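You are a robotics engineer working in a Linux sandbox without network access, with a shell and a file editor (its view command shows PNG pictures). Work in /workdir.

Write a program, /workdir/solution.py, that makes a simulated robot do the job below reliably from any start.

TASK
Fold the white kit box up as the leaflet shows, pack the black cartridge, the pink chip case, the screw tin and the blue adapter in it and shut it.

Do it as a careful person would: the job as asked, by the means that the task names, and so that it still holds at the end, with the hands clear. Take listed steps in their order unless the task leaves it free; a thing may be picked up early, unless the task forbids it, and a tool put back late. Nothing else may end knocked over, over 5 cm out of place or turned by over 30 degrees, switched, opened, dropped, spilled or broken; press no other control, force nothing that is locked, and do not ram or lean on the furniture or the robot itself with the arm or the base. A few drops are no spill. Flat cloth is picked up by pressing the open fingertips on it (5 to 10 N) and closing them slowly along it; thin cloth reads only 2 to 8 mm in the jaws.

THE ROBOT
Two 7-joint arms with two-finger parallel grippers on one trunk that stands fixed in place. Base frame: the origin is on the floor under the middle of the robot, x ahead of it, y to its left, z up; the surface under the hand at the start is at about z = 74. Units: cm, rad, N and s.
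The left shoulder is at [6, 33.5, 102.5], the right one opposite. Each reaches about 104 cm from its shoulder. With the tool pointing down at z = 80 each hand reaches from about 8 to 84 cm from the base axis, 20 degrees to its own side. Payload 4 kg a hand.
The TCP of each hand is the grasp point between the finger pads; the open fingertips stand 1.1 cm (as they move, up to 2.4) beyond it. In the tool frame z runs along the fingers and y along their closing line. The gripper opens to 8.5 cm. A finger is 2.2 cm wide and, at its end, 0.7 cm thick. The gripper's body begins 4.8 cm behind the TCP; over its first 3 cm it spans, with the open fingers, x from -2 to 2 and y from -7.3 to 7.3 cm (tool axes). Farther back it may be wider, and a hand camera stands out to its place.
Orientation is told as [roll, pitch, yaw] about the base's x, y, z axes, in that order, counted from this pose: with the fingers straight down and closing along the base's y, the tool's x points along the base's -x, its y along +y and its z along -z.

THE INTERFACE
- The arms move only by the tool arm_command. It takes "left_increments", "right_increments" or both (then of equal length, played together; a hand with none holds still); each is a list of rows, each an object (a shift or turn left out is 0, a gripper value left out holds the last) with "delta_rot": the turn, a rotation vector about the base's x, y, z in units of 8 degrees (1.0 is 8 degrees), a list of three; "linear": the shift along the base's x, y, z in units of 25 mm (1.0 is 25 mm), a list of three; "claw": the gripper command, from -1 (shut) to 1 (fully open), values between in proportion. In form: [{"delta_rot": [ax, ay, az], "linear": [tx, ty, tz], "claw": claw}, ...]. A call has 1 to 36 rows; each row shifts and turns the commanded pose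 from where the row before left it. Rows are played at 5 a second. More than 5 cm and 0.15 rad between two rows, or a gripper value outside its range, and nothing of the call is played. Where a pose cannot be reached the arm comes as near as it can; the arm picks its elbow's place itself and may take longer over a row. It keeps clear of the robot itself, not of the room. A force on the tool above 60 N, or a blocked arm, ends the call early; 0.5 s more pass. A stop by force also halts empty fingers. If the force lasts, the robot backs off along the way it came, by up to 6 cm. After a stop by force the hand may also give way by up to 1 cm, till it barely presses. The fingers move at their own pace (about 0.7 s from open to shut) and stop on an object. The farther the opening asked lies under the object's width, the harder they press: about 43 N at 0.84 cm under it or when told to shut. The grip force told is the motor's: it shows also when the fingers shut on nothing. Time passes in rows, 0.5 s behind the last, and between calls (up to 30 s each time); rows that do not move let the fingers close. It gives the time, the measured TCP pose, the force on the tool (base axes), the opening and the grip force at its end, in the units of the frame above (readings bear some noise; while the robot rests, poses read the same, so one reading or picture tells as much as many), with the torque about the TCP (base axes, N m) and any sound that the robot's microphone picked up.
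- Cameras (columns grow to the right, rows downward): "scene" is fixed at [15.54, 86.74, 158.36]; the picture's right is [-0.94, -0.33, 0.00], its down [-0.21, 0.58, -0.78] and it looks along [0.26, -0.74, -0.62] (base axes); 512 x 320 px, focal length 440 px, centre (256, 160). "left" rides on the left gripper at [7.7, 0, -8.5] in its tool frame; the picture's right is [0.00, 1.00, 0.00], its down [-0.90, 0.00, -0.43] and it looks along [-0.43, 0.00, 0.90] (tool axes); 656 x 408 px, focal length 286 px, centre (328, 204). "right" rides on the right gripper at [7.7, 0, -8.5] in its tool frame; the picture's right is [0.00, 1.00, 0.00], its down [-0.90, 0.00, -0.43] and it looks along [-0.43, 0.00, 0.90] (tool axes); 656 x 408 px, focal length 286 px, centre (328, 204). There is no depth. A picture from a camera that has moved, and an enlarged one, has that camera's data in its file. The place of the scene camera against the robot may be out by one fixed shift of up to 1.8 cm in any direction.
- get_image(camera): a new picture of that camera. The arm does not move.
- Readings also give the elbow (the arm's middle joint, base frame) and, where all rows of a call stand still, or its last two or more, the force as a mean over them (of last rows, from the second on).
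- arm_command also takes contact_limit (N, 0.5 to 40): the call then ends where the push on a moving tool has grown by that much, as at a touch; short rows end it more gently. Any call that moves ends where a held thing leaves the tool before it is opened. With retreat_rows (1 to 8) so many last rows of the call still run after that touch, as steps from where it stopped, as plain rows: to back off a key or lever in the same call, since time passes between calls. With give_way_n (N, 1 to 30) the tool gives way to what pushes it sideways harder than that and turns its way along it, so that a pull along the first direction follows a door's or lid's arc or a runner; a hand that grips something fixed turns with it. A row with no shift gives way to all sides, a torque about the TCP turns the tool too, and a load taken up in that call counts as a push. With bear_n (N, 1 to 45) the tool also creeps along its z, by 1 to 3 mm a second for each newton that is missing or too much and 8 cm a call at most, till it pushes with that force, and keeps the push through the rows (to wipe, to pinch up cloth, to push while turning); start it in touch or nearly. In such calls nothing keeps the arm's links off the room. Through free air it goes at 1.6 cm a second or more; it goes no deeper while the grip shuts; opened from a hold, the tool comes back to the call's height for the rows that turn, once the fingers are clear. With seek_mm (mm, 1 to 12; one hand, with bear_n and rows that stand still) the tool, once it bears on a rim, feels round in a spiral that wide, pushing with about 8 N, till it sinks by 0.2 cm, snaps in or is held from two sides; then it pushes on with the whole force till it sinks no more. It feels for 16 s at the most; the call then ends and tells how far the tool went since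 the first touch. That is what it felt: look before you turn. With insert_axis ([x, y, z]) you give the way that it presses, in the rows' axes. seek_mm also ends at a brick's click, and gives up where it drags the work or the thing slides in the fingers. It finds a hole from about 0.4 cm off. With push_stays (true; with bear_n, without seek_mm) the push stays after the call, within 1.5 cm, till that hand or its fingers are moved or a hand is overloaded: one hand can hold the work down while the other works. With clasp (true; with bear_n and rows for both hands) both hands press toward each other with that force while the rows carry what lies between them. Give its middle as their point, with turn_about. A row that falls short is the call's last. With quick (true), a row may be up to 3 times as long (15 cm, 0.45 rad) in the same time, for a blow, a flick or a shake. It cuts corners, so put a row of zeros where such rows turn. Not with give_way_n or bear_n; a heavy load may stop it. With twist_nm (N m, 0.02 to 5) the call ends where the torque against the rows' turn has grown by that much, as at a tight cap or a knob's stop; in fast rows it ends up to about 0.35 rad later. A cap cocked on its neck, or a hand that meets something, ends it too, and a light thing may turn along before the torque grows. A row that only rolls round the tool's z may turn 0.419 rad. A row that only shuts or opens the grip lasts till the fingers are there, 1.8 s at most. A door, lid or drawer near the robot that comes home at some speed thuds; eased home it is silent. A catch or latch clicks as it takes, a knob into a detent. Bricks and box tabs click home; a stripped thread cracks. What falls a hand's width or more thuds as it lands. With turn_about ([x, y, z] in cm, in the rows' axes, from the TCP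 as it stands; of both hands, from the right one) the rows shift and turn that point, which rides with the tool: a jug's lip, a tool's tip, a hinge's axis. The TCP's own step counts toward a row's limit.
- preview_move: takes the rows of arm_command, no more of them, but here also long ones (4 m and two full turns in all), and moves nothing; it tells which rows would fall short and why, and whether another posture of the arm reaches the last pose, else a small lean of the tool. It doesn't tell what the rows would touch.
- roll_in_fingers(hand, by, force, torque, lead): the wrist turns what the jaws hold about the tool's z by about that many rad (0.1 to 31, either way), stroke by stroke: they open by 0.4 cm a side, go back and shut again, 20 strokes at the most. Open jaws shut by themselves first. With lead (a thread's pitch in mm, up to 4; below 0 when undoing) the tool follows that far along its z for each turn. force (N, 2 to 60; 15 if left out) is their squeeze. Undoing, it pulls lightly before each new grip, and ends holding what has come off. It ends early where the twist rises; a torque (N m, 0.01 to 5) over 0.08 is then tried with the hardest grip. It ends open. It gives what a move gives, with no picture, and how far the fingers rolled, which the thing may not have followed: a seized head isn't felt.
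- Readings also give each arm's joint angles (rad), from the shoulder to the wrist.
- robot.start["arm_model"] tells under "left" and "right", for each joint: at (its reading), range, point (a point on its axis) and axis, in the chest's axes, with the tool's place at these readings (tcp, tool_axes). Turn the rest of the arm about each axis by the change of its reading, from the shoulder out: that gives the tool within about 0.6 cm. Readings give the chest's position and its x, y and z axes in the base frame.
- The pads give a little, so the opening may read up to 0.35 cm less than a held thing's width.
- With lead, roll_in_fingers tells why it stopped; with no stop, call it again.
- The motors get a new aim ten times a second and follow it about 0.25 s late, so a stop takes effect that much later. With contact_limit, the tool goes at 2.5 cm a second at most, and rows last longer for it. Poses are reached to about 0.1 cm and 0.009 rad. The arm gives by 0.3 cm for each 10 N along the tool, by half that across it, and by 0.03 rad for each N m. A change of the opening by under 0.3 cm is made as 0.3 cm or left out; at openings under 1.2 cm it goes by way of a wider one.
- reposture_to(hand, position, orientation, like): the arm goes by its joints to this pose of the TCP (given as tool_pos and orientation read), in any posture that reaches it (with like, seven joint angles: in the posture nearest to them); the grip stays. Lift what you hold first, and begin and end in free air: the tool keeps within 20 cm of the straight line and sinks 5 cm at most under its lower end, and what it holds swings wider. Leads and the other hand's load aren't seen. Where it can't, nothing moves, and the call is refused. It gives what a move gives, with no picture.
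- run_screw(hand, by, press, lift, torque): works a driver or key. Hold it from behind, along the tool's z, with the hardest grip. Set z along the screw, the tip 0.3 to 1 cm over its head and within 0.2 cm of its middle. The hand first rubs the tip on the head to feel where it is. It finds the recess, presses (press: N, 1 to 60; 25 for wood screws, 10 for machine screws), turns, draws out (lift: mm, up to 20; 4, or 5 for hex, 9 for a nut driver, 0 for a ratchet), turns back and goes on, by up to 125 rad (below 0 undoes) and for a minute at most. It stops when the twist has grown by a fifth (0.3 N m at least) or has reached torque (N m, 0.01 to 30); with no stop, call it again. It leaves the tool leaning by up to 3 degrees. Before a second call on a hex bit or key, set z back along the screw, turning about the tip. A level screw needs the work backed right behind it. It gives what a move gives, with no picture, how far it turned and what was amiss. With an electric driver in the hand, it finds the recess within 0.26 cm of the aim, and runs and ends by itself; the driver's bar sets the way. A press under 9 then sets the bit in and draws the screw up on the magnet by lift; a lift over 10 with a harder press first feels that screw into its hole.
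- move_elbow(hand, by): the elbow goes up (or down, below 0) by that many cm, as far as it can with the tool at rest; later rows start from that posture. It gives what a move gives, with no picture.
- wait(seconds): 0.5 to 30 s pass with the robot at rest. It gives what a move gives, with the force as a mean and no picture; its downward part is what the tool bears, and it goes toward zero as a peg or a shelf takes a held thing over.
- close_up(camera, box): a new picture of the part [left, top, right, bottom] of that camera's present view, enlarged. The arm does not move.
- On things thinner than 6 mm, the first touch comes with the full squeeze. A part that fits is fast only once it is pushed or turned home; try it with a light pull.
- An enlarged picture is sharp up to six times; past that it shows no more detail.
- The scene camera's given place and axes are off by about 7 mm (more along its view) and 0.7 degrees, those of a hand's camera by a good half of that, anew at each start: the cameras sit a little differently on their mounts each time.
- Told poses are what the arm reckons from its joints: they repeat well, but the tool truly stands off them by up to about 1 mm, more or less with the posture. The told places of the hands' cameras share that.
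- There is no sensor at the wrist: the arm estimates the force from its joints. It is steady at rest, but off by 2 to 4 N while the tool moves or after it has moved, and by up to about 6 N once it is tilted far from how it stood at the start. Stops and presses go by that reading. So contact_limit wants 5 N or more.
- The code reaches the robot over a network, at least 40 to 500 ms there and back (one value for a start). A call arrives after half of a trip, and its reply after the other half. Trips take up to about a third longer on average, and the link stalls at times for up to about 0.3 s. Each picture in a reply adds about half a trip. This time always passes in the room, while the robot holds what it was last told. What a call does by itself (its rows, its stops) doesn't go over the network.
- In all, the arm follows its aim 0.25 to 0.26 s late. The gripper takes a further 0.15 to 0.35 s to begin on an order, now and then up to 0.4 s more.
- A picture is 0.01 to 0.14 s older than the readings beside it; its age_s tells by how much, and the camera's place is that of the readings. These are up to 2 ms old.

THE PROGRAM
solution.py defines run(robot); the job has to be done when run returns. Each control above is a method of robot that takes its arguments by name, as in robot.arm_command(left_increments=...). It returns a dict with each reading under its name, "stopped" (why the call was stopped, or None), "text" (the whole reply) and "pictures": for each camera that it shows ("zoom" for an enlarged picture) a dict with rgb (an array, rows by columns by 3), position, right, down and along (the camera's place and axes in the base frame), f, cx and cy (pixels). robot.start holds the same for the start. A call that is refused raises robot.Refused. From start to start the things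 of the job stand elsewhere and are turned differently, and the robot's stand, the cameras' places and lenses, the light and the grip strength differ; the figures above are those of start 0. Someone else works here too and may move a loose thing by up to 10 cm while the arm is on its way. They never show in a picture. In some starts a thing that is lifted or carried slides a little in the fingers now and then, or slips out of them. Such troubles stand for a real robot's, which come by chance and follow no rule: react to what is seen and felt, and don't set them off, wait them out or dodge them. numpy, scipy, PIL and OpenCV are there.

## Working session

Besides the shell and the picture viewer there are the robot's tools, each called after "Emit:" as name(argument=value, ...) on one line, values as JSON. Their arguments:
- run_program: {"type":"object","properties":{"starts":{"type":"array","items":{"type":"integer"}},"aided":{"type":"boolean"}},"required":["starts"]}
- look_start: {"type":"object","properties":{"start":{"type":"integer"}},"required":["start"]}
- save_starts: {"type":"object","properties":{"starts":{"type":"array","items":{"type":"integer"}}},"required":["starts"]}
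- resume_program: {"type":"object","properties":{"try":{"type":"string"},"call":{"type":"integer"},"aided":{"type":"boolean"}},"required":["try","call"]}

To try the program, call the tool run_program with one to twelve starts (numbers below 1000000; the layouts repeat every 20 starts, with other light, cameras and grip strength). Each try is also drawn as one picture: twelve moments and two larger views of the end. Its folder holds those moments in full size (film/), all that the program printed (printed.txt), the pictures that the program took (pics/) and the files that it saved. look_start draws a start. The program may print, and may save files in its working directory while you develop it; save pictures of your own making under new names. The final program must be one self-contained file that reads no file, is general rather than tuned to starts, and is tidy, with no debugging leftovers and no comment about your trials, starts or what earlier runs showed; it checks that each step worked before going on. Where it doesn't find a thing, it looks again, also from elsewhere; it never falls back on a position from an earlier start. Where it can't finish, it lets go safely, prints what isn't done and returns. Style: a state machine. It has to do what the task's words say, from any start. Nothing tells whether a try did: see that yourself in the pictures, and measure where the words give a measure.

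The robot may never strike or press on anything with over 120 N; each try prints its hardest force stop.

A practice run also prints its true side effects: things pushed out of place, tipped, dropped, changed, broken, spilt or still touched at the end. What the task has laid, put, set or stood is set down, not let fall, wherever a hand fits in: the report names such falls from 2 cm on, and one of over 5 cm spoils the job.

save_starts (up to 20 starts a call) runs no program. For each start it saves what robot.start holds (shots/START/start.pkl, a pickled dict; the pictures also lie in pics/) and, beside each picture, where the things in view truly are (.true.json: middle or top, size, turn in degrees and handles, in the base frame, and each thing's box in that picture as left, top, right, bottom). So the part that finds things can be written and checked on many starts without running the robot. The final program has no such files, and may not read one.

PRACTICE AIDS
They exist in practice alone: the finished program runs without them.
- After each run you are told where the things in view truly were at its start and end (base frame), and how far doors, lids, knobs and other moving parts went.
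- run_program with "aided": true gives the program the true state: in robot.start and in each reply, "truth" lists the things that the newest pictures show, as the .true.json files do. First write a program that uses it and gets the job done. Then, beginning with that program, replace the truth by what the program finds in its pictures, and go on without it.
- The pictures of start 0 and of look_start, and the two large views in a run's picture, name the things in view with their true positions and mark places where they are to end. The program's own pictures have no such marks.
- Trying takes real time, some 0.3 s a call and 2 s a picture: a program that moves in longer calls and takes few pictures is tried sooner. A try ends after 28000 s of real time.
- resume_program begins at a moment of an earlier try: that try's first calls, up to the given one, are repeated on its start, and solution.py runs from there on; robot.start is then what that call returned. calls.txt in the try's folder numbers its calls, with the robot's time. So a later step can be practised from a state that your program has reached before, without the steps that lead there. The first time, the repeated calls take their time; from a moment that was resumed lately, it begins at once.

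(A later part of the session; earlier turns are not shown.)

```bash
cd /workdir && ls && wc -l src/*.py && cat build && cat src/1_base.py src/2_arms.py
```

```text
__pycache__
build
e.py
e_tuck.py
lsim.py
maps.py
mk
mont.py
pics
prim.py
rect.py
runs
shots
solution.py
src
start0
v
xlib.py
   65 src/1_base.py
  247 src/2_arms.py
  136 src/3_box.py
  592 src/4_eyes.py
  248 src/5_plan.py
  228 src/6_stance.py
  320 src/7_job.py
   62 src/dev.py
   32 src/stub.py
 1930 total
#!/bin/bash
# ./build final | stub | dev  [extra file]
cd /workdir
case $1 in
 final) cat src/[1-7]_*.py > solution.py;;
 stub) (cat src/[1-35-7]_*.py; echo "VERBOSE=${V:-0}; STOP=None"; cat src/stub.py src/dev.py $2) > solution.py;;
 dev) (cat src/[1-7]_*.py; echo "VERBOSE=${V:-0}; STOP=None"; cat src/dev.py $2) > solution.py;;
esac
python3 -m py_compile solution.py && python3 -c "import solution"
"""Fold the flat kit box, pack its four parts and shut it.

Lengths are in cm, angles in degrees, heights above the table. The box frame has its origin
in the middle of the box's floor, u toward the lid and v to the left of that.

A hand's pose is (x, y, z, azimuth, lean, gap): where its fingertips are, the direction in which
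its camera stands out, how far its body leans that way, and how far the fingers are open.
"""
from itertools import product

import cv2
import numpy as np
from scipy.spatial.transform import Rotation

TABLE = 74.0
HANDS = ('left', 'right')
SIDE = {'left': 1, 'right': -1}
OTHER = {'left': 'right', 'right': 'left'}


class Trouble(Exception):
    """A step did not go as it should."""


def sin(degrees):
    return np.sin(np.radians(degrees))


def cos(degrees):
    return np.cos(np.radians(degrees))


def heading(degrees):
    return np.stack([cos(degrees), sin(degrees)], -1)


def bearing(vector):
    return np.degrees(np.arctan2(vector[..., 1], vector[..., 0]))


def wrap(degrees, period=360):
    return (degrees + period / 2) % period - period / 2


def length(vector):
    return np.linalg.norm(vector, axis=-1)


def placed(pose, points):
    """Points of the frame (x, y, turn) in the base frame; any further coordinate stays."""
    pose, points = np.asarray(pose, float), np.asarray(points, float)
    c, s = cos(pose[..., 2]), sin(pose[..., 2])
    u, v = points[..., 0], points[..., 1]
    x, y = pose[..., 0] + c * u - s * v, pose[..., 1] + s * u + c * v
    rest = [np.broadcast_to(points[..., k], x.shape) for k in range(2, points.shape[-1])]
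    return np.stack([x, y] + rest, -1)


def local(pose, points):
    """Base-frame points (x, y) in the frame (x, y, turn)."""
    pose = np.asarray(pose, float)
    offset = np.asarray(points, float)[..., :2] - pose[..., :2]
    return placed(pose * [0, 0, -1], offset)


# ------------------------------------------------------------------------------------ the arms

FINGER = 1.1            # half the width of a finger
FULL_GAP = 8.5
TIP_TO_WRIST = 33.35
UPPER_ARM, FOREARM = 42.1, 31.4
SHOULDER = {hand: np.array([6.0, 33.5 * SIDE[hand], 102.5 - TABLE]) for hand in HANDS}
TOOL_DOWN = np.diag([-1.0, 1.0, -1.0])


def tool_axes(azimuth, lean):
    c, s, cl, sl = cos(azimuth), sin(azimuth), cos(lean), sin(lean)
    return np.array([[cl * c, s, -sl * c], [cl * s, -c, -sl * s], [-sl, 0.0, -cl]])


def tip_beyond_tcp(gap):
    return np.sqrt(5.75 ** 2 - (gap / 2 - 0.56) ** 2) - 3.32


def tool_up(pose):
    azimuth, lean = pose[..., 3], pose[..., 4]
    return np.stack([sin(lean) * cos(azimuth), sin(lean) * sin(azimuth), cos(lean)], -1)


def wrist_of(pose):
    return pose[..., :3] + TIP_TO_WRIST * tool_up(pose)


def elbow_of(hand, pose):
    """Where the elbow settles for a pose: above the line to the wrist and a little outward."""
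    span = wrist_of(pose) - SHOULDER[hand]
    distance = length(span)[..., None]
    along = span / distance
    foot = np.minimum((distance ** 2 + UPPER_ARM ** 2 - FOREARM ** 2) / (2 * distance), UPPER_ARM)
    out = np.array([0.0, 0.3 * SIDE[hand], 1.0])
    out = out - (along @ out)[..., None] * along
    return SHOULDER[hand] + foot * along + np.sqrt(UPPER_ARM ** 2 - foot ** 2) * out / length(out)[..., None]


def strain(hand, pose):
    """0 for a pose that the arm takes with ease; it grows as the arm nears its limits."""
    wrist = wrist_of(pose)
    distance = length(wrist - SHOULDER[hand])
    forearm = elbow_of(hand, pose) - wrist
    bend = np.degrees(np.arccos(np.clip(np.sum(forearm * tool_up(pose), -1) / length(forearm), -1, 1)))
    excess = [distance - 69.5, 27.5 - distance, (bend - 106) / 3, 15 - length(wrist[..., :2])]
    return np.maximum(excess, 0).sum(0)


def room_between(poses):
    """How near the middle lines of the two arms come to each other, with the hands in these poses."""
    joints = {hand: (SHOULDER[hand], elbow_of(hand, pose), wrist_of(pose), pose[..., :3]) for hand, pose in poses.items()}
    rooms = []
    for hand, (_, elbow, wrist, _) in joints.items():
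        other = joints[OTHER[hand]]
        for point, (start, end) in product((wrist, (wrist + elbow) / 2), zip(other, other[1:])):
            share = np.sum((point - start) * (end - start), -1) / length(end - start) ** 2
            rooms.append(length(point - start - np.clip(share, 0, 1)[..., None] * (end - start)))
    return np.min(rooms, 0)


def roll_room(hand, pose):
    """How far the hand is from the end of its roll, where its camera points at the elbow."""
    return np.abs(wrap(pose[..., 3] - bearing(elbow_of(hand, pose) - wrist_of(pose))))


def within_reach(hand, pose):
    """The pose, drawn toward the shoulder at the same height if it lies too far out."""
    span = wrist_of(pose) - SHOULDER[hand]
    share = min(np.sqrt(72 ** 2 - span[2] ** 2) / length(span[:2]), 1)
    return pose + np.r_[(share - 1) * span[:2], 0, 0, 0, 0]


def altered(pose, **values):
    pose = np.array(pose, float)
    for key, value in values.items():
        pose[('x', 'y', 'z', 'azimuth', 'lean', 'gap').index(key)] = value
    return pose


class Arms:
    """Moves the fingertips along straight lines and keeps track of what has been commanded."""

    def __init__(self, robot):
        self.robot = robot
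        self.reading = robot.start
        self.pose, self.sent = {}, {}
        self.missed = {hand: [] for hand in HANDS}      # poses at which a hand fell short
        self.clicks = 0
        for hand in HANDS:
            self.adopt_reading(hand, min(self.gap(hand), FULL_GAP))

    def gap(self, hand):
        return float(self.reading[hand + '_grip_width'])

    def force(self, hand):
        return np.array(self.reading[hand + '_force'], float)

    def tcp(self, hand):
        axes = Rotation.from_euler('xyz', self.reading[hand + '_orientation']).as_matrix() @ TOOL_DOWN
        return np.array(self.reading[hand + '_tool_pos']) - [0, 0, TABLE], axes

    def tip(self, hand):
        point, axes = self.tcp(hand)
        return point + axes[:, 2] * tip_beyond_tcp(self.gap(hand))

    def strain(self, hand, pose):
        """A pose's strain, and more of it near where this hand has fallen short before."""
        offsets = [length(wrist_of(pose) - wrist_of(missed)) + 0.05 * np.abs(wrap(pose[..., 3] - missed[3]))
                   for missed in self.missed[hand]]
        return strain(hand, pose) + sum(5 * np.maximum(1 - offset / 14, 0) for offset in offsets)

    def adopt_reading(self, hand, gap):
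        point, axes = self.sent[hand] = self.tcp(hand)
        azimuth = np.degrees(np.arctan2(axes[0, 1], -axes[1, 1]))
        lean = np.degrees(np.arcsin(-axes[2, 0]))
        self.pose[hand] = np.r_[point + axes[:, 2] * tip_beyond_tcp(gap), azimuth, lean, gap]

    def row_to(self, hand, pose):
        axes = tool_axes(pose[3], pose[4])
        point = pose[:3] - axes[:, 2] * tip_beyond_tcp(pose[5])
        last_point, last_axes = self.sent[hand]
        self.pose[hand], self.sent[hand] = pose, (point, axes)
        turn = np.degrees(Rotation.from_matrix(axes @ last_axes.T).as_rotvec())
        return {'linear': ((point - last_point) / 2.5).tolist(), 'delta_rot': (turn / 8).tolist(),
                'claw': float(np.clip(2 * pose[5] / FULL_GAP - 1, -1, 1))}

    def move(self, paths, step=3.0, dwell=0.0, touch=None, turn=8.0, exact=True):
        """Lead each hand through its list of poses, by `step` cm and `turn` degrees a row.

        The lists are played together. With `touch` (N) the move ends at a contact and returns True.
        Unless it has to be `exact`, it may also end where a hand falls short of a pose.
        """
        last = {hand: self.pose[hand] for hand in paths}
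        track = []
        for index in range(max(len(path) for path in paths.values())):
            change = {}
            for hand, path in paths.items():
                change[hand] = np.array(path[min(index, len(path) - 1)], float) - last[hand]
                change[hand][3] = wrap(change[hand][3])
            count = max(max(length(c[:3]) / step, length(c[3:5]) / turn, 1) for c in change.values())
            count = int(np.ceil(count - 1e-6))
            track += [{hand: last[hand] + change[hand] * k / count for hand in paths} for k in range(1, count + 1)]
            last = track[-1]
        track += [last] * int(round(5 * dwell))
        options = {'contact_limit': touch} if touch else {}
        for first in range(0, len(track), 36):
            rows = {hand + '_increments': [self.row_to(hand, poses[hand]) for poses in track[first:first + 36]]
                    for hand in paths}
            if self.play(rows, options, exact):
                return True
        return False

    def play(self, rows, options, exact):
        hands = [hand for hand in HANDS if hand + '_increments' in rows]
        try:
            self.reading = self.robot.arm_command(**rows, **options)
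        except self.robot.Refused as refusal:
            for hand in hands:
                self.adopt_reading(hand, self.pose[hand][5])
            raise Trouble(f'a move was refused ({refusal})')
        text, stopped = self.reading['text'], self.reading['stopped']
        self.clicks += sum(line.count('click') for line in text.splitlines() if line.startswith('heard'))
        short = [hand for hand in hands if f'{hand} hand out of reach' in text]
        for hand in hands if stopped or short else ():
            self.adopt_reading(hand, self.pose[hand][5])
        if short and exact:
            self.missed[short[0]].append(self.pose[short[0]])
            raise Trouble(f'the {short[0]} hand could not reach its pose')
        if stopped and not options:
            raise Trouble(f'a move was stopped ({stopped})')
        return bool(stopped or short)

    def lower(self, goals, touch=10):
        """Go down slowly to these poses, at which nothing should touch the hands."""
        if self.move({hand: [goal] for hand, goal in goals.items()}, step=0.5, dwell=0.2, touch=touch):
            raise Trouble('a hand met something on its way down')

    def set_gap(self, hand, gap):
        self.move({hand: [altered(self.pose[hand], gap=gap)]}, dwell=0.8)

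    def lift(self, height, hands=HANDS):
        """Draw the hands straight up; one after the other where the arms are in each other's way."""
        for group in [hands] + 2 * [[hand] for hand in hands]:
            low = [hand for hand in group if self.pose[hand][2] < height - 0.3]
            if low:
                self.move({hand: [altered(self.pose[hand], z=height)] for hand in low}, step=3.0, exact=False)
                self.catch_up(low)
        if min(self.pose[hand][2] for hand in hands) < 7:
            raise Trouble('a hand cannot be lifted clear')

    def catch_up(self, hands):
        """Go on from where these free hands are, if that is not where they were sent."""
        for hand in hands:
            if length(self.tcp(hand)[0] - self.sent[hand][0]) > 0.3:
                self.adopt_reading(hand, self.pose[hand][5])

    def last_joint(self, hand, goal, turn):
        """The angle that the hand's last joint will have when it has gone to a pose with this turn."""
        elbow = np.array(self.reading[hand + '_elbow']) - [0, 0, TABLE]
        swing = wrap(bearing(elbow_of(hand, goal) - wrist_of(goal)) - bearing(elbow - wrist_of(self.pose[hand])))
        return np.degrees(self.reading[hand + '_joint angles'][6]) - SIDE[hand] * (turn - swing)

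    def roll_to(self, hand, goal):
        """The turn that brings the hand to a pose without passing the end of its last joint."""
        turn = wrap(goal[3] - self.pose[hand][3])
        joint = self.last_joint(hand, goal, turn)
        return turn - SIDE[hand] * (wrap(joint - 12) + 12 - joint)

    def waiting_pose(self, hand, poses, height):
        """An easy pose for this hand that leaves the other one room to go through these poses."""
        now, side = self.pose[hand], SIDE[hand]
        aside = max(np.max(side * np.array(poses)[:, 1]) + 32, side * now[1], 10)
        pose = altered(now, x=np.clip(now[0], 36, 52), y=side * aside, z=max(now[2], height), lean=0)
        joint = self.last_joint(hand, pose, 0)
        return altered(pose, azimuth=now[3] + side * (joint - np.clip(joint, -120, 120)))

    def make_way(self, hand, poses):
        """Take the other hand out of the way if this one would come near it in these poses."""
        other = OTHER[hand]
        goal = self.waiting_pose(other, poses, self.pose[other][2])
        if abs(goal[1] - self.pose[other][1]) > 3:
            self.move({other: [goal]}, step=4.4)

    def travel(self, goals, height, middle):
        """Bring the hands over to new poses at a safe height, turning them on their own sides.

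        `middle` is the y that divides these sides. A hand without a goal waits on its side.
        """
        self.lift(height)
        goals = {hand: within_reach(hand, np.array(goal, float)) for hand, goal in goals.items()}
        paths = {}
        for hand in HANDS:
            now, side = self.pose[hand], SIDE[hand]
            goal = goals[hand] if hand in goals else self.waiting_pose(hand, [(0, middle), goals[OTHER[hand]][:2]], height)
            turn = self.roll_to(hand, goal)
            start, end = (np.array([np.clip(pose[0], 36, 56), side * max(side * middle + 22, side * pose[1]),
                                    max(pose[2], height), now[3] + turned, 0, goal[5]])
                          for pose, turned in ((now, np.clip(turn, -15, 15)), (goal, turn)))
            near = abs(turn) < 20 and length(goal[:2] - now[:2]) < 8
            paths[hand] = [] if near else list(np.linspace(start, end, 4)) if hand in goals else [goal]
            paths[hand] += [goal]
        self.move(paths, step=4.4, dwell=0.2, exact=False)
        self.catch_up(HANDS)
        if any(length(self.pose[hand][:3] - goal[:3]) > 1 or abs(wrap(self.pose[hand][3] - goal[3])) > 10
               for hand, goal in goals.items()):
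            self.move({hand: [path[-1]] for hand, path in paths.items()}, dwell=0.2)
```

```bash
cd /workdir && cat src/3_box.py
```

```text
# ------------------------------------------------------------------------------------- the box

CARD = 0.3              # thickness of the card
WALL = 4.3              # from a wall's foot crease to its top crease
FLOOR_U, FLOOR_V = 7.41, 8.65
SIDE_HEIGHT = 4.35
EAR_U = 7.06
WALL_TOP, INNER_WALL = 0.69, 4.15
LID, LID_V = 13.81, 8.22
WING, FLAP = 3.5, 3.44
FLAP_U = FLOOR_U + WALL + LID
FRONT_RIM = (-7.06, 4.6)    # u and height of the finished front wall's top


def mirrored(outline):
    return [(u, -v) for u, v in outline[::-1]]


def symmetric(outline):
    return outline + mirrored(outline)


def make_panels():
    """name: (parent, point on its crease, crease axis, outline), all as they lie in the flat blank."""
    panels = {
        'floor': (None, (0, 0), (0, 1), symmetric([(7.41, 8.65), (-7.41, 8.65)])),
        'front wall': ('floor', (-7.41, 0), (0, 1), symmetric([(-7.41, 8.9), (-11.71, 8.9)])),
        'wall top': ('front wall', (-11.71, 0), (0, 1), symmetric([(-11.71, 8.45), (-12.4, 8.45)])),
        'inner wall': ('wall top', (-12.4, 0), (0, 1), symmetric([(-12.4, 8.45), (-16.55, 8.2)])),
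        'back wall': ('floor', (7.41, 0), (0, -1), symmetric([(11.71, 8.72), (7.41, 8.72)])),
        'lid': ('back wall', (11.71, 0), (0, -1), symmetric([(25.52, 8.25), (11.71, 8.25)])),
        'lid flap': ('lid', (25.52, 0), (0, -1), symmetric([(28.95, 6.6), (25.52, 7.8)]))}
    for side in HANDS:
        sign = SIDE[side]
        flip = list if sign > 0 else mirrored
        panels[side + ' side'] = ('floor', (0, sign * FLOOR_V), (sign, 0),
                                  flip([(-7.06, 8.65), (7.06, 8.65), (7.06, 13.0), (-7.06, 13.0)]))
        panels[side + ' front ear'] = (side + ' side', (-EAR_U, 0), (0, 1), flip(
            [(-7.06, 9.0), (-7.06, 12.85), (-10.7, 12.85), (-12.7, 11.85), (-12.7, 9.0)]))
        panels[side + ' back ear'] = (side + ' side', (EAR_U, 0), (0, -1), flip(
            [(7.06, 9.0), (12.15, 9.0), (12.15, 11.85), (10.15, 12.85), (7.06, 12.85)]))
        panels[side + ' lid wing'] = ('lid', (0, sign * LID_V), (sign, 0), flip(
            [(12.35, 8.22), (24.95, 8.22), (23.55, 11.72), (16.3, 11.72), (14.0, 10.5), (13.1, 9.75), (12.5, 8.95)]))
    return panels


PANELS = make_panels()
CREASES = list(PANELS)[1:]
LOCKED = {'left side': 90, 'right side': 90, 'left front ear': 90, 'right front ear': 90,
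          'front wall': 89, 'wall top': 88, 'inner wall': 91}


def panel_frames(angle):
    """name: (rotation, shift) that take a panel from its place in the blank to its place in the box."""
    frames = {}
    for name, (parent, point, axis, _) in PANELS.items():
        outer, shift = frames[parent] if parent else (np.eye(3), np.array([0, 0, CARD / 2]))
        cross = np.array([[0, 0, axis[1]], [0, 0, -axis[0]], [-axis[1], axis[0], 0]])
        turn = np.eye(3) + sin(angle[name]) * cross + (1 - cos(angle[name])) * cross @ cross
        point = np.array([*point, 0.0])
        frames[name] = outer @ turn, shift + outer @ (point - turn @ point)
    return frames


def along_path(corners, spacing):
    """Points on the straight lines through these corners, at most `spacing` apart."""
    corners = np.asarray(corners, float)
    legs = [np.linspace(a, b, int(length((b - a)[:3]) / spacing) + 1, endpoint=False) for a, b in zip(corners, corners[1:])]
    return np.concatenate(legs + [corners[-1:]])


class Box:
    """What is known of the box: its pose (x, y, turn) and the angle of each crease."""

    def __init__(self, pose=None, angle=()):
        self.pose = pose
        self.angle = {**dict.fromkeys(PANELS, 0.0), **dict(angle)}

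    def points(self):
        """Points on the edges of all panels, in the box frame."""
        return np.concatenate([along_path(PANELS[name][3] + PANELS[name][3][:1], 0.8) @ turn[:, :2].T + shift
                               for name, (turn, shift) in panel_frames(self.angle).items()])

    def top(self):
        return self.points()[:, 2].max()

    def holds(self, part):
        return bool(self.front_locked() and np.all(np.abs(local(self.pose, part)) < [6.5, 8]))

    def front_edge_height(self):
        slopes = np.cumsum([self.angle[name] for name in ('front wall', 'wall top', 'inner wall')])
        return sin(slopes) @ [WALL, WALL_TOP, INNER_WALL] + 4 * (slopes[-1] > 90)

    def front_locked(self):
        return self.angle['front wall'] > 80 and self.angle['wall top'] + self.angle['inner wall'] > 165

    def lid_down(self):
        return self.angle['back wall'] + self.angle['lid'] < 30

    def is_shut(self):
        return self.angle['back wall'] > 82 and self.angle['back wall'] + self.angle['lid'] > 174


def lid_point(back, lid, reach):
    """(u, z) on the lid's outer face, `reach` from its crease, at these angles of back wall and lid."""
    crease = np.array([FLOOR_U, CARD / 2]) + WALL * heading(back)
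    return crease + reach * heading(back + lid) + CARD / 2 * heading(back + lid - 90)


def flap_point(lid, flap, reach):
    """(u, z) on the flap's outer face, `reach` from its crease, while the back wall stands."""
    crease = np.array([FLOOR_U, CARD / 2 + WALL]) + LID * heading(90 + lid)
    return crease + reach * heading(90 + lid + flap) + CARD / 2 * heading(lid + flap)


def curl_point(front, curl, reach):
    """(-u, z) of a finger's lower edge that bears on the inner wall, `reach` from its crease.

    `front` is the front wall's angle, and `curl` how much further the inner wall is turned.
    """
    inner = front + curl
    crease = (np.array([FLOOR_U, CARD / 2]) + WALL * heading(front)
              + WALL_TOP * heading(front + min(90, 0.7 * curl)) + CARD / 2 * heading(inner - 90))
    point, edge = crease + reach * heading(inner), crease + INNER_WALL * heading(inner)
    return max(point[0], edge[0]), point[1]


# The parts: width (across which they are gripped), length, height, and their place (u, v) in the box.
PARTS = {'black cartridge': ((4.6, 5.8, 1.8), (-2.5, 3.0)),
         'pink chip case': ((3.8, 5.6, 2.0), (3.4, -3.5)),
         'screw tin': ((4.4, 4.4, 2.1), (3.5, 3.1)),
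         'blue adapter': ((3.4, 5.4, 1.7), (-2.8, -3.6))}
ROUND_PART = 'screw tin'
GRIP_HEIGHT = 0.5       # of the fingertips above a part's foot
```

```bash
cd /workdir && sed -n 1,330p src/4_eyes.py
```

```text
# -------------------------------------------------------------------------------------- seeing

WOOD = (0.26, -0.40)    # usual log(red / green) and log(blue / green) of the table top
WORKPLACE = (57, 0), (45, 58)   # middle and half size of the part of the table that is searched
MARK_SPACING = 0.9      # of the marks along the box's edges
COLOURS = ('wood', 'pale', 'pink', 'red', 'blue')
TIN_RIM = 2.1 * heading(np.arange(0, 360, 10.0))
# The other parts' tops: half its length and width, its colour, and the same for its label.
TOPS = {'black cartridge': ((2.9, 2.3), None, (1.75, 1.95), 'red'),
        'pink chip case': ((2.8, 1.9), 'pink', (1.15, 1.57), 'pale'),
        'blue adapter': ((2.1, 1.68), 'blue', (1.12, 1.37), 'pale')}


def ramp(value, zero, one):
    return np.clip((value - zero) / (one - zero), 0, 1)


def blurred(image, sigma):
    return cv2.GaussianBlur(image, (0, 0), sigma)


def unit(vector):
    return vector / np.maximum(length(vector), 1e-9)[..., None]


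def turned_left(vector):
    return np.stack([-vector[..., 1], vector[..., 0]], -1)


def doubled(direction):
    """A unit vector at twice its angle, which is the same for a line's two directions."""
    x, y = direction[..., 0], direction[..., 1]
    return np.stack([x * x - y * y, 2 * x * y], -1)


def sample(image, pixels):
    """The image's values at these (column, row) places; zero outside."""
    flat = pixels.reshape(-1, 2).astype(np.float32)
    grid = np.concatenate([flat, np.zeros((1000 - len(flat) % 1000, 2), np.float32)]).reshape(-1, 1000, 2)
    values = cv2.remap(image, grid, None, cv2.INTER_LINEAR)
    return values.reshape((-1,) + image.shape[2:])[:len(flat)].reshape(pixels.shape[:-1] + image.shape[2:])


def colour_slopes(shades):
    """How the colours change along the columns and along the rows."""
    return [cv2.Sobel(shades, cv2.CV_32F, *order, scale=1 / 8) for order in ((1, 0), (0, 1))]


def edge_energy(shades):
    """For each pixel the doubled direction across its edge, times the edge's energy, and that energy."""
    x, y = colour_slopes(shades)
    return np.dstack([(x * x - y * y).sum(2), (2 * x * y).sum(2), (x * x + y * y).sum(2)])


def edge_field(energy, sigma, faint=0.018):
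    """The doubled direction across the strongest edge within about `sigma` pixels; near zero without one."""
    near = blurred(energy, sigma)
    return near[..., :2] / (near[..., 2:] + faint ** 2 * (0.35 + 0.65 / sigma))


def thin_edges(energy):
    """The doubled direction across the sharp edges, on lines one pixel wide; less for faint edges."""
    across = np.sqrt(length(energy[..., :2]))
    slopes = 2000 * across[..., None] * heading(bearing(energy) / 2)
    lines = cv2.Canny(*np.moveaxis(slopes.astype(np.int16), 2, 0), 15, 25, L2gradient=True) > 0
    return unit(energy[..., :2]) * (lines * ramp(across - 0.8 * blurred(across, 2.5), 0.006, 0.02))[..., None]


def within(outline, points):
    """Whether points lie inside a convex outline."""
    corners = np.array(outline, float)
    normals = turned_left(np.roll(corners, -1, 0) - corners)
    sides = points @ normals.T - np.sum(corners * normals, 1)
    return np.all(sides > 0, -1) | np.all(sides < 0, -1)


def edge_marks(outline, spacing):
    """Points spread over the sides of an outline, and each side's direction."""
    points, directions = [], []
    for start, end in zip(np.array(outline, float), np.roll(outline, -1, 0)):
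        count = int(np.ceil(length(end - start) / spacing))
        points += [start + (end - start) * (k + 0.5) / count for k in range(count)]
        directions += [unit(end - start)] * count
    return np.array(points), np.array(directions)


def make_box_marks():
    """Points on both faces of all cut edges and creases: panel, place and direction in the blank, whether on a crease."""
    marks = []
    for index, (name, (parent, _, _, outline)) in enumerate(PANELS.items()):
        for point, direction in zip(*edge_marks(outline, MARK_SPACING)):
            inward = turned_left(direction) * (1 if within(outline, point + 0.01 * turned_left(direction)) else -1)
            beyond = [other for other, panel in PANELS.items() if within(panel[3], point - 0.03 * inward)]
            if beyond in ([], [parent]):
                marks += [(index, [*(point + face * inward * len(beyond)), face], [*direction, 0], bool(beyond))
                          for face in (CARD / 2, -CARD / 2)]
    return [np.array(column) for column in zip(*marks)]


MARK_PANEL, MARK_PLACE, MARK_DIRECTION, MARK_ON_CREASE = make_box_marks()


def box_marks(pose, angle):
    """Where the marks on the box's edges are in the base frame, and their directions."""
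    turns, shifts = (np.array(column)[MARK_PANEL] for column in zip(*panel_frames(angle).values()))
    return (placed(pose, np.einsum('nij,nj->ni', turns, MARK_PLACE) + shifts),
            placed(np.multiply(pose, [0, 0, 1]), np.einsum('nij,nj->ni', turns, MARK_DIRECTION)))


def box_solids(box):
    """The corners of those panels that stand up."""
    corners = [placed(box.pose, np.array(PANELS[name][3]) @ turn[:, :2].T + shift) for name, (turn, shift) in panel_frames(box.angle).items()]
    return [panel for panel in corners if panel[:, 2].max() > 2]


def hidden_by_box(box, eye, points):
    """Whether a panel lies between these points and the eye."""
    points, eye = np.c_[local(box.pose, points), points[:, 2]], np.r_[local(box.pose, eye), eye[2]]
    hidden = np.zeros(len(points), bool)
    for name, (turn, shift) in panel_frames(box.angle).items():
        start, ray = (points - shift) @ turn, (eye - points) @ turn
        share = (np.array([[0.1], [-0.1]]) - start[:, 2]) / (ray[:, 2] + 1e-9)
        hidden |= np.any((share > 0) & (share < 1) & within(PANELS[name][3], start[:, :2] + share[..., None] * ray[:, :2]), 0)
    return hidden


def part_marks(name, pose, floor=0.0):
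    """Points round a part's top and round its label in the base frame, and their directions."""
    corners = np.array([(1, 1), (-1, 1), (-1, -1), (1, -1)])
    outlines = [TIN_RIM] if name == ROUND_PART else [half * corners for half in TOPS[name][::2]]
    points, directions = (np.concatenate(column) for column in zip(*[edge_marks(outline, 0.45) for outline in outlines]))
    return (placed(pose, np.c_[points, np.full(len(points), floor + PARTS[name][0][2])]),
            placed(np.multiply(pose, [0, 0, 1]), np.c_[directions, np.zeros(len(points))]))


def hand_solids(arms, hand, own):
    """Corner points of convex solids that together cover a hand, as its `own` camera or the other one sees it."""
    half, tip = arms.gap(hand) / 2, tip_beyond_tcp(arms.gap(hand))
    point, axes = arms.tcp(hand)
    solids = [[(x * wide, side * y, z) for x in (-1, 1) for wide, y, z in section] for side in (-1, 1) for section in (
        [(1.5, half - 0.35, tip + 0.35), (1.5, half + 1.1, tip + 0.35), (1.5, half - 0.35, tip - 4.2), (1.2, half + 1.7, tip - 0.6),
         (1.2, half + 1.7, tip - 4.2)],
        [(1.5, half - 0.2, tip - 3.9), (1.5, half + 3.1, tip - 4.2), (2.2, 0.3, -7.5), (1.6, 6.8, -7.0)])]
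    if not own:
        solids += [[(x, y, z) for x in (-5, 10.5) for y in (-4.8, 4.8) for z in (-7.5, -34)]]
    return [point + np.array(solid) @ axes.T for solid in solids]


class View:
    """A picture from a hand's camera, with what is read from it."""

    def __init__(self, hand, picture, mount, wood):
        self.hand, self.mount = hand, mount
        self.eye = np.array(picture['position']) - [0, 0, TABLE]
        self.axes = np.array([picture['right'], picture['down'], picture['along']])
        self.focus, self.centre = picture['f'], np.array([picture['cx'], picture['cy']]) - 0.5
        red, green, blue = np.moveaxis(np.log(blurred(picture['rgb'].astype(np.float32), 0.7) + 8), 2, 0)
        self.tint = blurred(np.dstack([red - green, blue - green]), 0.7)
        light = (red + green + blue) / 3
        self.shades = np.dstack([np.log(np.exp(light) + 25), 1.2 * self.tint])
        self.energy = blurred(edge_energy(self.shades), 0.6)
        self.lines = thin_edges(self.energy)
        self.fields = {}
        self.clear = np.zeros(light.shape, np.float32)
        self.clear[4:-4, 4:-4] = 1
        self.light = light - np.percentile(light, 70)
        self.balance(wood)

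    def balance(self, wood):
        """Sort the pixels by their colour, as compared with the table's."""
        a, b = np.moveaxis(self.tint - np.float32(wood), 2, 0)
        self.colours = dict(zip(COLOURS, (
            ramp(np.abs(a), 0.15, 0.09) * ramp(np.abs(b), 0.19, 0.12) * ramp(self.light, -1.5, -1.2),
            ramp(b, 0.06, 0.14) * ramp(b, 0.58, 0.5) * ramp(a, 0, -0.06) * ramp(a, -0.46, -0.38) * ramp(self.light, -1.0, -0.7),
            ramp(b, 0.1, 0.18) * ramp(a + b, 0.18, 0.28) * ramp(a, -0.16, -0.08) * ramp(self.light, -1.2, -0.9),
            ramp(a, 0.14, 0.26) * ramp(a - b, -0.1, 0.05),
            ramp(b, 0.45, 0.55))))

    def in_camera(self, points):
        turn = Rotation.from_rotvec(np.radians(self.mount[3:])).as_matrix()
        return ((points - self.eye) @ self.axes.T - self.mount[:3]) @ turn

    def project(self, points):
        seen = self.in_camera(points)
        return self.centre + self.focus * seen[..., :2] / np.maximum(seen[..., 2:], 0.05)

    def clear_of(self, solids):
        """The part of the picture that these solids leave free."""
        clear = self.clear.copy()
        for corners in solids:
            if self.in_camera(corners)[:, 2].min() > 0.5:
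                cv2.fillConvexPoly(clear, cv2.convexHull(self.project(corners).astype(np.int32)), 0)
        return clear

    def shows(self, points):
        return (sample(self.clear, self.project(points)) > 0.99) & (self.in_camera(points)[..., 2] > 3)

    def overlooks(self, place):
        """Whether this place on the table is seen from near by and well from above."""
        return length(place[:2] - self.eye[:2]) < min(1.3 * self.eye[2], 35)

    def normals(self, points, directions):
        return unit(turned_left(self.project(points + 0.05 * directions) - self.project(points)))

    def evidence(self, points, directions, sigma):
        """Near 1 where the picture has an edge of this direction within about `sigma` pixels, else near 0."""
        if sigma not in self.fields:
            self.fields[sigma] = blurred(self.lines * self.clear[..., None], sigma) * 2.5 * sigma
        field = sample(self.fields[sigma], self.project(points))
        agreement = np.sum(field * doubled(self.normals(points, directions)), -1)
        return np.clip(agreement, 0, 1)

    def shares(self, points, directions):
        """A weight for each mark such that a piece of an edge in the picture counts once, however many marks lie on it."""
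        pixels = self.project(points).astype(np.float32)
        spans = self.project(points + MARK_SPACING * directions).astype(np.float32) - pixels
        size, along = length(spans), unit(spans)
        offsets = [axes @ pixels.T - np.sum(axes * pixels, 1)[:, None] for axes in (along, turned_left(along))]
        overlap = ramp(np.abs(offsets[0]), size[:, None] + 0.1, 0) * ramp(np.abs(offsets[1]), 5, 1.5) * (along @ along.T) ** 4
        return length(np.cross(directions, unit(points - self.eye))) / np.maximum(overlap.sum(1), 1)

    def nearest_edges(self, points, directions, reach):
        """For each point the normal in the picture, the pixel of the best edge within `reach`, and how clear it is."""
        pixels, normals = self.project(points), self.normals(points, directions)
        steps = np.arange(-2 * reach - 1, 2 * reach + 1.1, 0.5)
        energy = sample(self.energy, pixels[:, None] + steps[:, None] * normals[:, None])
        across = np.sqrt(np.maximum(np.sum(energy[..., :2] * doubled(normals)[:, None], -1), 0))
        before, middle, after = across[:, :-2], across[:, 1:-1], across[:, 2:]
        merit = (middle >= np.maximum(before, after)) * middle / (middle + 0.03) * np.exp(-0.5 * (steps[1:-1] / reach) ** 2)
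        best = np.arange(len(points)), merit.argmax(1)
        between = 0.25 * (after - before)[best] / np.maximum((2 * middle - before - after)[best], 1e-6)
        found = pixels + (steps[1:-1][best[1]] + np.clip(between, -0.25, 0.25))[:, None] * normals
        return normals, found, (merit[best] > 0) * ramp(middle[best], 0.008, 0.035)


class Map:
    """What the views show at one height over a part of the table, as seen from above."""

    def __init__(self, views, middle, half_size, cell, height, solids=()):
        steps = [np.arange(-half, half, cell) + centre for centre, half in zip(middle, half_size)]
        self.cell, self.points = cell, np.stack(np.meshgrid(*steps, indexing='ij'), -1)
        points = np.dstack([self.points, np.full(self.points.shape[:2], height)])
        total, weight = np.zeros(points.shape[:2] + (len(COLOURS) + 3,), np.float32), np.zeros(points.shape[:2], np.float32)
        for view in views:
            pixels, ray = view.project(points), view.eye - points
            seen = (sample(view.clear_of(solids), pixels) > 0.99) & (view.in_camera(points)[..., 2] > 3)
            share = cv2.erode(seen.astype(np.float32), np.ones((3, 3))) * (ray[..., 2] / length(ray)) ** 3 / ray[..., 2]
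            energy = edge_energy(blurred(sample(view.shades, pixels), 0.7))
            layers = [sample(view.colours[colour], pixels) for colour in COLOURS]
            total += share[..., None] * np.dstack(layers + [edge_field(energy, 1.3, 0.025)[..., ::-1] * [1, -1],
                                                            ramp(np.sqrt(blurred(energy[..., 2], 1.0)), 0.02, 0.06)])
            weight += share
        self.layers = dict(zip(COLOURS + ('skew edge', 'straight edge', 'busy'),
                               np.moveaxis(total / np.maximum(weight, 1e-9)[..., None], 2, 0)))
        self.layers['seen'] = (weight > 0).astype(np.float32)

    def mean(self, layer, offsets, factors=1.0):
        """For each cell the mean of a layer over these offsets from it, as far as they are seen."""
        cells = np.round(offsets[:, :2] / self.cell).astype(int)
        size = np.abs(cells).max()

        def total(image, weights):
            kernel = np.zeros((2 * size + 1,) * 2, np.float32)
            np.add.at(kernel, tuple((cells + size).T), weights)
            return cv2.filter2D(image, -1, kernel, borderType=cv2.BORDER_CONSTANT)
        return total(self.layers[layer], factors) / np.maximum(total(self.layers['seen'], 1.0), 0.5 * len(cells))

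    def mean_edge(self, offsets, directions):
        straight, skew = doubled(turned_left(directions[:, :2])).T
        return self.mean('straight edge', offsets, straight) + self.mean('skew edge', offsets, skew)

    def best(self, score, turns):
        """The three poses (x, y, turn), well apart, at which `score(turn)` is highest, each with its score."""
        scores = np.array([score(np.array([0, 0, turn])) for turn in turns])
        peaks, found = scores.max(0), []
        for _ in range(3):
            cell = np.unravel_index(peaks.argmax(), peaks.shape)
            found.append((np.r_[self.points[cell], turns[scores[:, cell[0], cell[1]].argmax()]], peaks[cell]))
            peaks[length(self.points - self.points[cell]) < 3] = 0
        return found

    def find_blank(self):
        outline, directions = (column[~MARK_ON_CREASE] for column in box_marks((0, 0, 0), Box().angle))
        spots = area_points([(-20, 32, 16)], 1.0)
        inside = np.any([within(panel[3], spots) for panel in PANELS.values()], 0)
        return self.best(lambda pose: self.mean('pale', placed(pose, spots[inside])) - self.mean('wood', placed(pose, spots[inside]))
                         + 0.3 * self.mean('wood', placed(pose, spots[~inside]))
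                         + self.mean_edge(placed(pose, outline), placed(pose, directions)), np.arange(-180, 180, 4.0))[0]

    def find_part(self, name):
        if name == ROUND_PART:
            return self.find_tin()
        top, colour, label, label_colour = TOPS[name]
        spots = area_points([(-top[0], top[0], top[1])], 0.2)
        on_label = np.all(np.abs(spots) < np.subtract(label, 0.15), 1)
        on_top = np.any(np.abs(spots) > np.add(label, 0.15), 1) & np.all(np.abs(spots) < np.subtract(top, 0.1), 1)
        zones = [(label_colour, on_label), ('busy', on_label)] + [(colour, on_top)] * bool(colour)

        def score(pose):
            likeness = np.prod([ramp(self.mean(layer, placed(pose, spots[zone])), 0.1, 0.7) for layer, zone in zones], 0)
            return likeness * self.mean_edge(*part_marks(name, pose))
        return self.best(score, np.arange(0, 180, 15.0))

    def find_tin(self):
        """The tin mirrors the room, so it is known by its round rim, with print inside it and calm round about."""
        ring = heading(np.arange(0, 360, 10.0))
        coloured = sum(self.mean(colour, 1.8 * ring) for colour in ('pink', 'red', 'blue'))
        likeness = (ramp(self.mean('busy', 0.5 * ring), 0.1, 0.5) * ramp(coloured, 0.5, 0.2)
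                    * ramp(self.mean('busy', 3.2 * ring), 1.0, 0.5) * ramp(self.mean('wood', 3.4 * ring), -0.6, 0.4))
        return self.best(lambda pose: likeness * self.mean_edge(*part_marks(ROUND_PART, pose)), [0.0])


class Match:
    """The marks on a thing's edges, as they are placed by some values that are adjusted to a few views."""

    def __init__(self, views, box):
        self.views, self.box = views, box

    def marks(self):
        return box_marks(self.box.pose, self.box.angle)

    def visible(self, view, points, chosen=True):
        shown = chosen & view.shows(points)
        shown[shown] = ~hidden_by_box(self.box, view.eye, points[shown])
        return shown

    def tally(self, sigma=1.5):
        """How many marks are found on the pictures' edges, and how many should be."""
        points, directions = self.marks()
        found = count = 0.0
```

```bash
cd /workdir && sed -n 331,600p src/4_eyes.py
```

```text
        for view in self.views:
            shown = self.visible(view, points)
            shares = view.shares(points[shown], directions[shown])
            found += shares @ view.evidence(points[shown], directions[shown], sigma)
            count += shares.sum()
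        return found, count

    def quality(self):
        found, count = self.tally()
        return found / max(count, 1)

    def fit(self, adopt, values, spread, reaches=(3, 2, 1.5, 1.2), trust=0.05):
        """Have `adopt` take over the values that put the marks on the edges; each may change by about its `spread`."""
        start, values = np.array(values, float), np.array(values, float)
        for reach in reaches:
            points, directions = self.marks()
            shown = [self.visible(view, points) for view in self.views]
            edges = [view.nearest_edges(points[chosen], directions[chosen], reach) for view, chosen in zip(self.views, shown)]

            def misses(trial):
                adopt(trial)
                moved = self.marks()[0]
                return np.concatenate([np.sum((view.project(moved[chosen]) - found) * normals, -1)
                                       for view, chosen, (normals, found, _) in zip(self.views, shown, edges)])
            miss, step = misses(values), np.zeros(len(values))
            slopes = np.transpose([misses(values + nudge) - miss for nudge in 0.01 * np.eye(len(values))]) / 0.01
            for _ in range(4):
                weight = trust * np.concatenate([edge[2] for edge in edges]) / (1 + (2 * (miss + slopes @ step) / reach) ** 2) ** 2
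                step = -np.linalg.solve((slopes.T * weight) @ slopes + np.diag(1 / np.square(spread)),
                                        slopes.T @ (weight * miss) + (values - start) / np.square(spread))
            values = values + step
            adopt(values)


class BoxMatch(Match):
    BY_CHANCE = 0.2     # the evidence from which on a mark speaks for a match

    def __init__(self, views, pose, angle):
        super().__init__(views, Box(pose, angle))

    def visible(self, view, points):
        bent = np.abs([self.box.angle[name] for name in PANELS])[MARK_PANEL] > 25
        return super().visible(view, points, bent | ~MARK_ON_CREASE)

    def score(self, sigma=1.5):
        found, count = self.tally(sigma)
        return found - self.BY_CHANCE * count

    def search_pose(self, shift=1.5, turn=6.0, count=11, sigma=3):
        """Try shifts and turns up to these sizes about the middle of what is in view."""
        points, directions = self.marks()
        shown = [np.flatnonzero(self.visible(view, points))[::3] for view in self.views]
        if sum(map(len, shown)):
            middle = np.r_[points[np.concatenate(shown), :2].mean(0), 0]
            shares = np.stack(np.meshgrid(*[np.linspace(-1, 1, count)] * 3), -1).reshape(count, -1, 1, 3)
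            steps = shares * [shift, shift, turn]
            scores = [sum(view.evidence(placed(group + middle, points[chosen] - middle),
                                        placed(group * [0, 0, 1], directions[chosen]), sigma).sum(1)
                          for view, chosen in zip(self.views, shown)) for group in steps]
            step = steps.reshape(-1, 3)[np.argmax(scores * (1 - 0.05 * length(shares[:, :, 0])))]
            self.box.pose = placed(step + middle, self.box.pose - middle) + [0, 0, step[2]]

    def search_crease(self, name):
        angle, scores = self.box.angle, []
        trials = np.r_[angle[name], np.arange(-30 * ('ear' in name), 112, 1.5 if name in ('back wall', 'lid') else 3.5)]
        for angle[name] in trials:
            scores.append(self.score(2) - 2 * ramp(abs(angle[name] - trials[0]), 0, 30))
        angle[name] = trials[np.argmax(scores)]

    def refine(self, creases=()):
        def adopt(values):
            self.box.pose = values[:3]
            self.box.angle.update(zip(creases, values[3:]))
        self.fit(adopt, np.r_[self.box.pose, [self.box.angle[name] for name in creases]], [0.25, 0.25, 0.8] + [3] * len(creases))

    def calibrate(self, mounts):
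        """Adjust the pose together with the way the cameras sit on the hands."""
        def adopt(values):
            self.box.pose = values[:3]
            mounts['left'][:], mounts['right'][:] = values[3:].reshape(2, 6)
        self.fit(adopt, np.r_[self.box.pose, mounts['left'], mounts['right']], [1, 1, 3] + [0.3] * 12,
                 (6, 5, 4, 3, 2, 1.5, 1.2, 1), trust=0.3)


class PartMatch(Match):
    def __init__(self, views, box, name, pose, floor):
        super().__init__(views, box)
        self.name, self.pose, self.floor = name, pose, floor

    def marks(self):
        return part_marks(self.name, self.pose, self.floor)

    def refine(self):
        def adopt(values):
            self.pose = values
        self.fit(adopt, self.pose, [0.3, 0.3, 8], (5, 3, 2, 1.5), trust=0.3)


class Table:
    """Where the table ends, and where it is covered by things that are not the job's."""

    def __init__(self):
        self.front = self.map = self.covered = None
        self.things = np.zeros((0, 3))

    def note(self, views, box, parts):
        if self.front is None:
            self.front = placed(box.pose, box.points())[:, 0].min()
        self.map = Map(views, *WORKPLACE, 0.5, 0.0, box_solids(box))
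        points, layers = self.map.points, self.map.layers
        ours = area_distance(footprint(box), local(box.pose, points)) < 1
        for part in parts.values():
            ours |= length(points - part[:2]) < 5
        self.covered = (blurred(layers['wood'], 1.5) < 0.4) & (points[..., 0] > self.front) & ~ours
        inner = cv2.erode(self.covered.astype(np.uint8), np.ones((7, 7))) > 0
        standing = points[inner & (layers['busy'] > 0.4)][::2]
        self.things = np.c_[standing, np.full(len(standing), 5.0)]

    def taken(self, points):
        cells = np.round((points[..., :2] - self.map.points[0, 0]) / self.map.cell).astype(int)
        return self.covered[tuple(np.moveaxis(np.clip(cells, 0, np.subtract(self.covered.shape, 1)), -1, 0))]


class Eyes:
    """Keeps the box and the parts where the hands' cameras show them."""

    # x, y (toward the hand's own side), azimuth and lean of the poses from which the table is surveyed
    SURVEY = ((36, 20, 180, 0), (60, 16, 180, -5), (48, 22, 90, 0), (56, 20, 0, -10))
    LOST = 0.3          # a match of less quality is none

    def __init__(self, robot, arms, box):
        self.robot, self.arms, self.box = robot, arms, box
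        self.mounts = {hand: np.zeros(6) for hand in HANDS}
        self.wood = dict.fromkeys(HANDS, WOOD)
        self.parts, self.in_sight, self.table = {}, set(), Table()
        self.surveys = 0

    def views(self, hands=HANDS):
        views = []
        for hand in hands:
            view = View(hand, self.robot.get_image(camera=hand)['pictures'][hand], self.mounts[hand], self.wood[hand])
            view.clear = view.clear_of(hand_solids(self.arms, hand, True) + hand_solids(self.arms, OTHER[hand], False))
            views.append(view)
        return views

    def survey(self):
        """Look over the whole table, each time from somewhat other places."""
        aside, views = (0, 12, -6)[self.surveys % 3], []
        self.surveys += 1
        for x, y, azimuth, lean in self.SURVEY:
            self.arms.travel({hand: (x, SIDE[hand] * (y + aside), 24, SIDE[hand] * azimuth, lean, 0) for hand in HANDS}, 24, 0)
            views += self.views()
        if self.box.pose is None:
            self.find_blank(views)
        else:
            self.find_box(views)
        self.in_sight = set()
        for name in PARTS:
            self.follow_part(views, name, everywhere=True)
        self.table.note(views, self.box, self.parts)

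    def find_blank(self, views):
        for hand in HANDS:
            own = [view for view in views if view.hand == hand]
            tints = np.concatenate([view.tint[(view.clear > 0) & (view.light > -0.6)][::20] for view in own])
            for radius in (0.3, 0.2, 0.12, 0.08):
                self.wood[hand] = np.median(tints[length(tints - self.wood[hand]) < radius], 0)
            for view in own:
                view.balance(self.wood[hand])
        match = BoxMatch(views, Map(views, *WORKPLACE, 0.6, CARD).find_blank()[0], self.box.angle)
        match.search_pose()
        match.calibrate(self.mounts)
        self.adopt(match)

    def find_box(self, views):
        match = BoxMatch(views, self.box.pose, self.box.angle)
        match.search_pose(13, 45, 31, sigma=5)
        match.search_pose()
        match.refine()
        for name in CREASES:
            if not (self.box.front_locked() and name in LOCKED):
                match.search_crease(name)
        match.refine(CREASES)
        self.adopt(match)

    def follow_box(self, views, expected):
        """Take the best of three guesses: all is as expected, or nearly so, or the creases are still as they were."""
        box, creases = self.box, [name for name in CREASES if name in expected]
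        guesses = [({**box.angle, **expected}, moved) for moved in (False, True)] + [(box.angle, True)] * bool(expected)
        matches = []
        for angle, moved in guesses:
            match = BoxMatch(views, box.pose, angle)
            if moved:
                match.search_pose()
            match.refine(creases)
            for name in creases * moved:
                match.search_crease(name)
            match.refine(creases)
            matches.append((match.score() - 3 * moved, match))
        best = max(matches, key=lambda pair: pair[0])[1]
        if expected or best.tally()[1] > 25:
            self.adopt(best)

    def adopt(self, match):
        if match.quality() < self.LOST:
            raise Trouble('the box is not seen where it should be')
        self.move_box(match.box.pose)
        self.box.angle = {**match.box.angle, **(LOCKED if match.box.front_locked() else {})}

    def move_box(self, pose):
        """What lies in the box moves with it."""
        for name, part in self.parts.items():
            if self.box.holds(part):
                self.parts[name] = np.r_[placed(pose, local(self.box.pose, part)), part[2] + pose[2] - self.box.pose[2]]
        self.box.pose = pose

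    def find_part(self, views, name, region, least, floor=0.0):
        """The pose of a part that matches with at `least` this merit in a region (middle, half size), or None."""
        scene = Map(views, *region, 0.2, floor + PARTS[name][0][2], box_solids(self.box))
        others = [self.parts[other][:2] for other in self.in_sight - {name}]
        best = least, None
        for pose, score in scene.find_part(name):
            if score > 0.2 and all(length(pose[:2] - other) > 3 for other in others):
                match = PartMatch(views, self.box, name, pose, floor)
                match.refine()
                best = max(best, (np.sqrt(score) * match.quality(), match.pose), key=lambda pair: pair[0])
        return best[1]

    def follow_part(self, views, name, everywhere=False):
        """Look for a part at its last place and, if it is not there, round about."""
        last, pose = self.parts.get(name), None
        if last is not None:
            match = PartMatch(views, self.box, name, last, CARD * self.box.holds(last))
            near = [view for view in views if view.overlooks(last) and match.visible(view, match.marks()[0]).mean() > 0.7]
            if not near:
                return
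            pose = self.find_part(near, name, (last[:2], (4, 4)), 0.3, match.floor)
        if pose is None:
            pose = self.find_part(views, name, WORKPLACE if everywhere else (last[:2], (16, 16)), 0.42)
        if pose is not None:
            self.parts[name] = pose
            self.in_sight.add(name)
        elif everywhere and last is not None and not self.box.holds(last):
            del self.parts[name]

    def look(self, expected=None):
        """Bring the box and the parts up to date; `expected` holds the angles of creases that have been worked on."""
        views = self.views()
        self.follow_box(views, expected or {})
        self.in_sight = set()
        for name in list(self.parts):
            self.follow_part(views, name)

    def hold_picture(self, hand, name):
        """The edges round the middle of a held part's label."""
        view, = self.views([hand])
        label = self.arms.tip(hand) + [0, 0, PARTS[name][0][2] - GRIP_HEIGHT]
        return cv2.getRectSubPix(np.sqrt(view.energy[..., 2]), (101, 101), tuple(view.project(label)))

    def has_slid(self, hand, name, before):
        likeness = cv2.matchTemplate(self.hold_picture(hand, name), before[26:-26, 26:-26], cv2.TM_CCOEFF_NORMED)
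        return likeness.max() > likeness[23:-23, 23:-23].max() + 0.15
```

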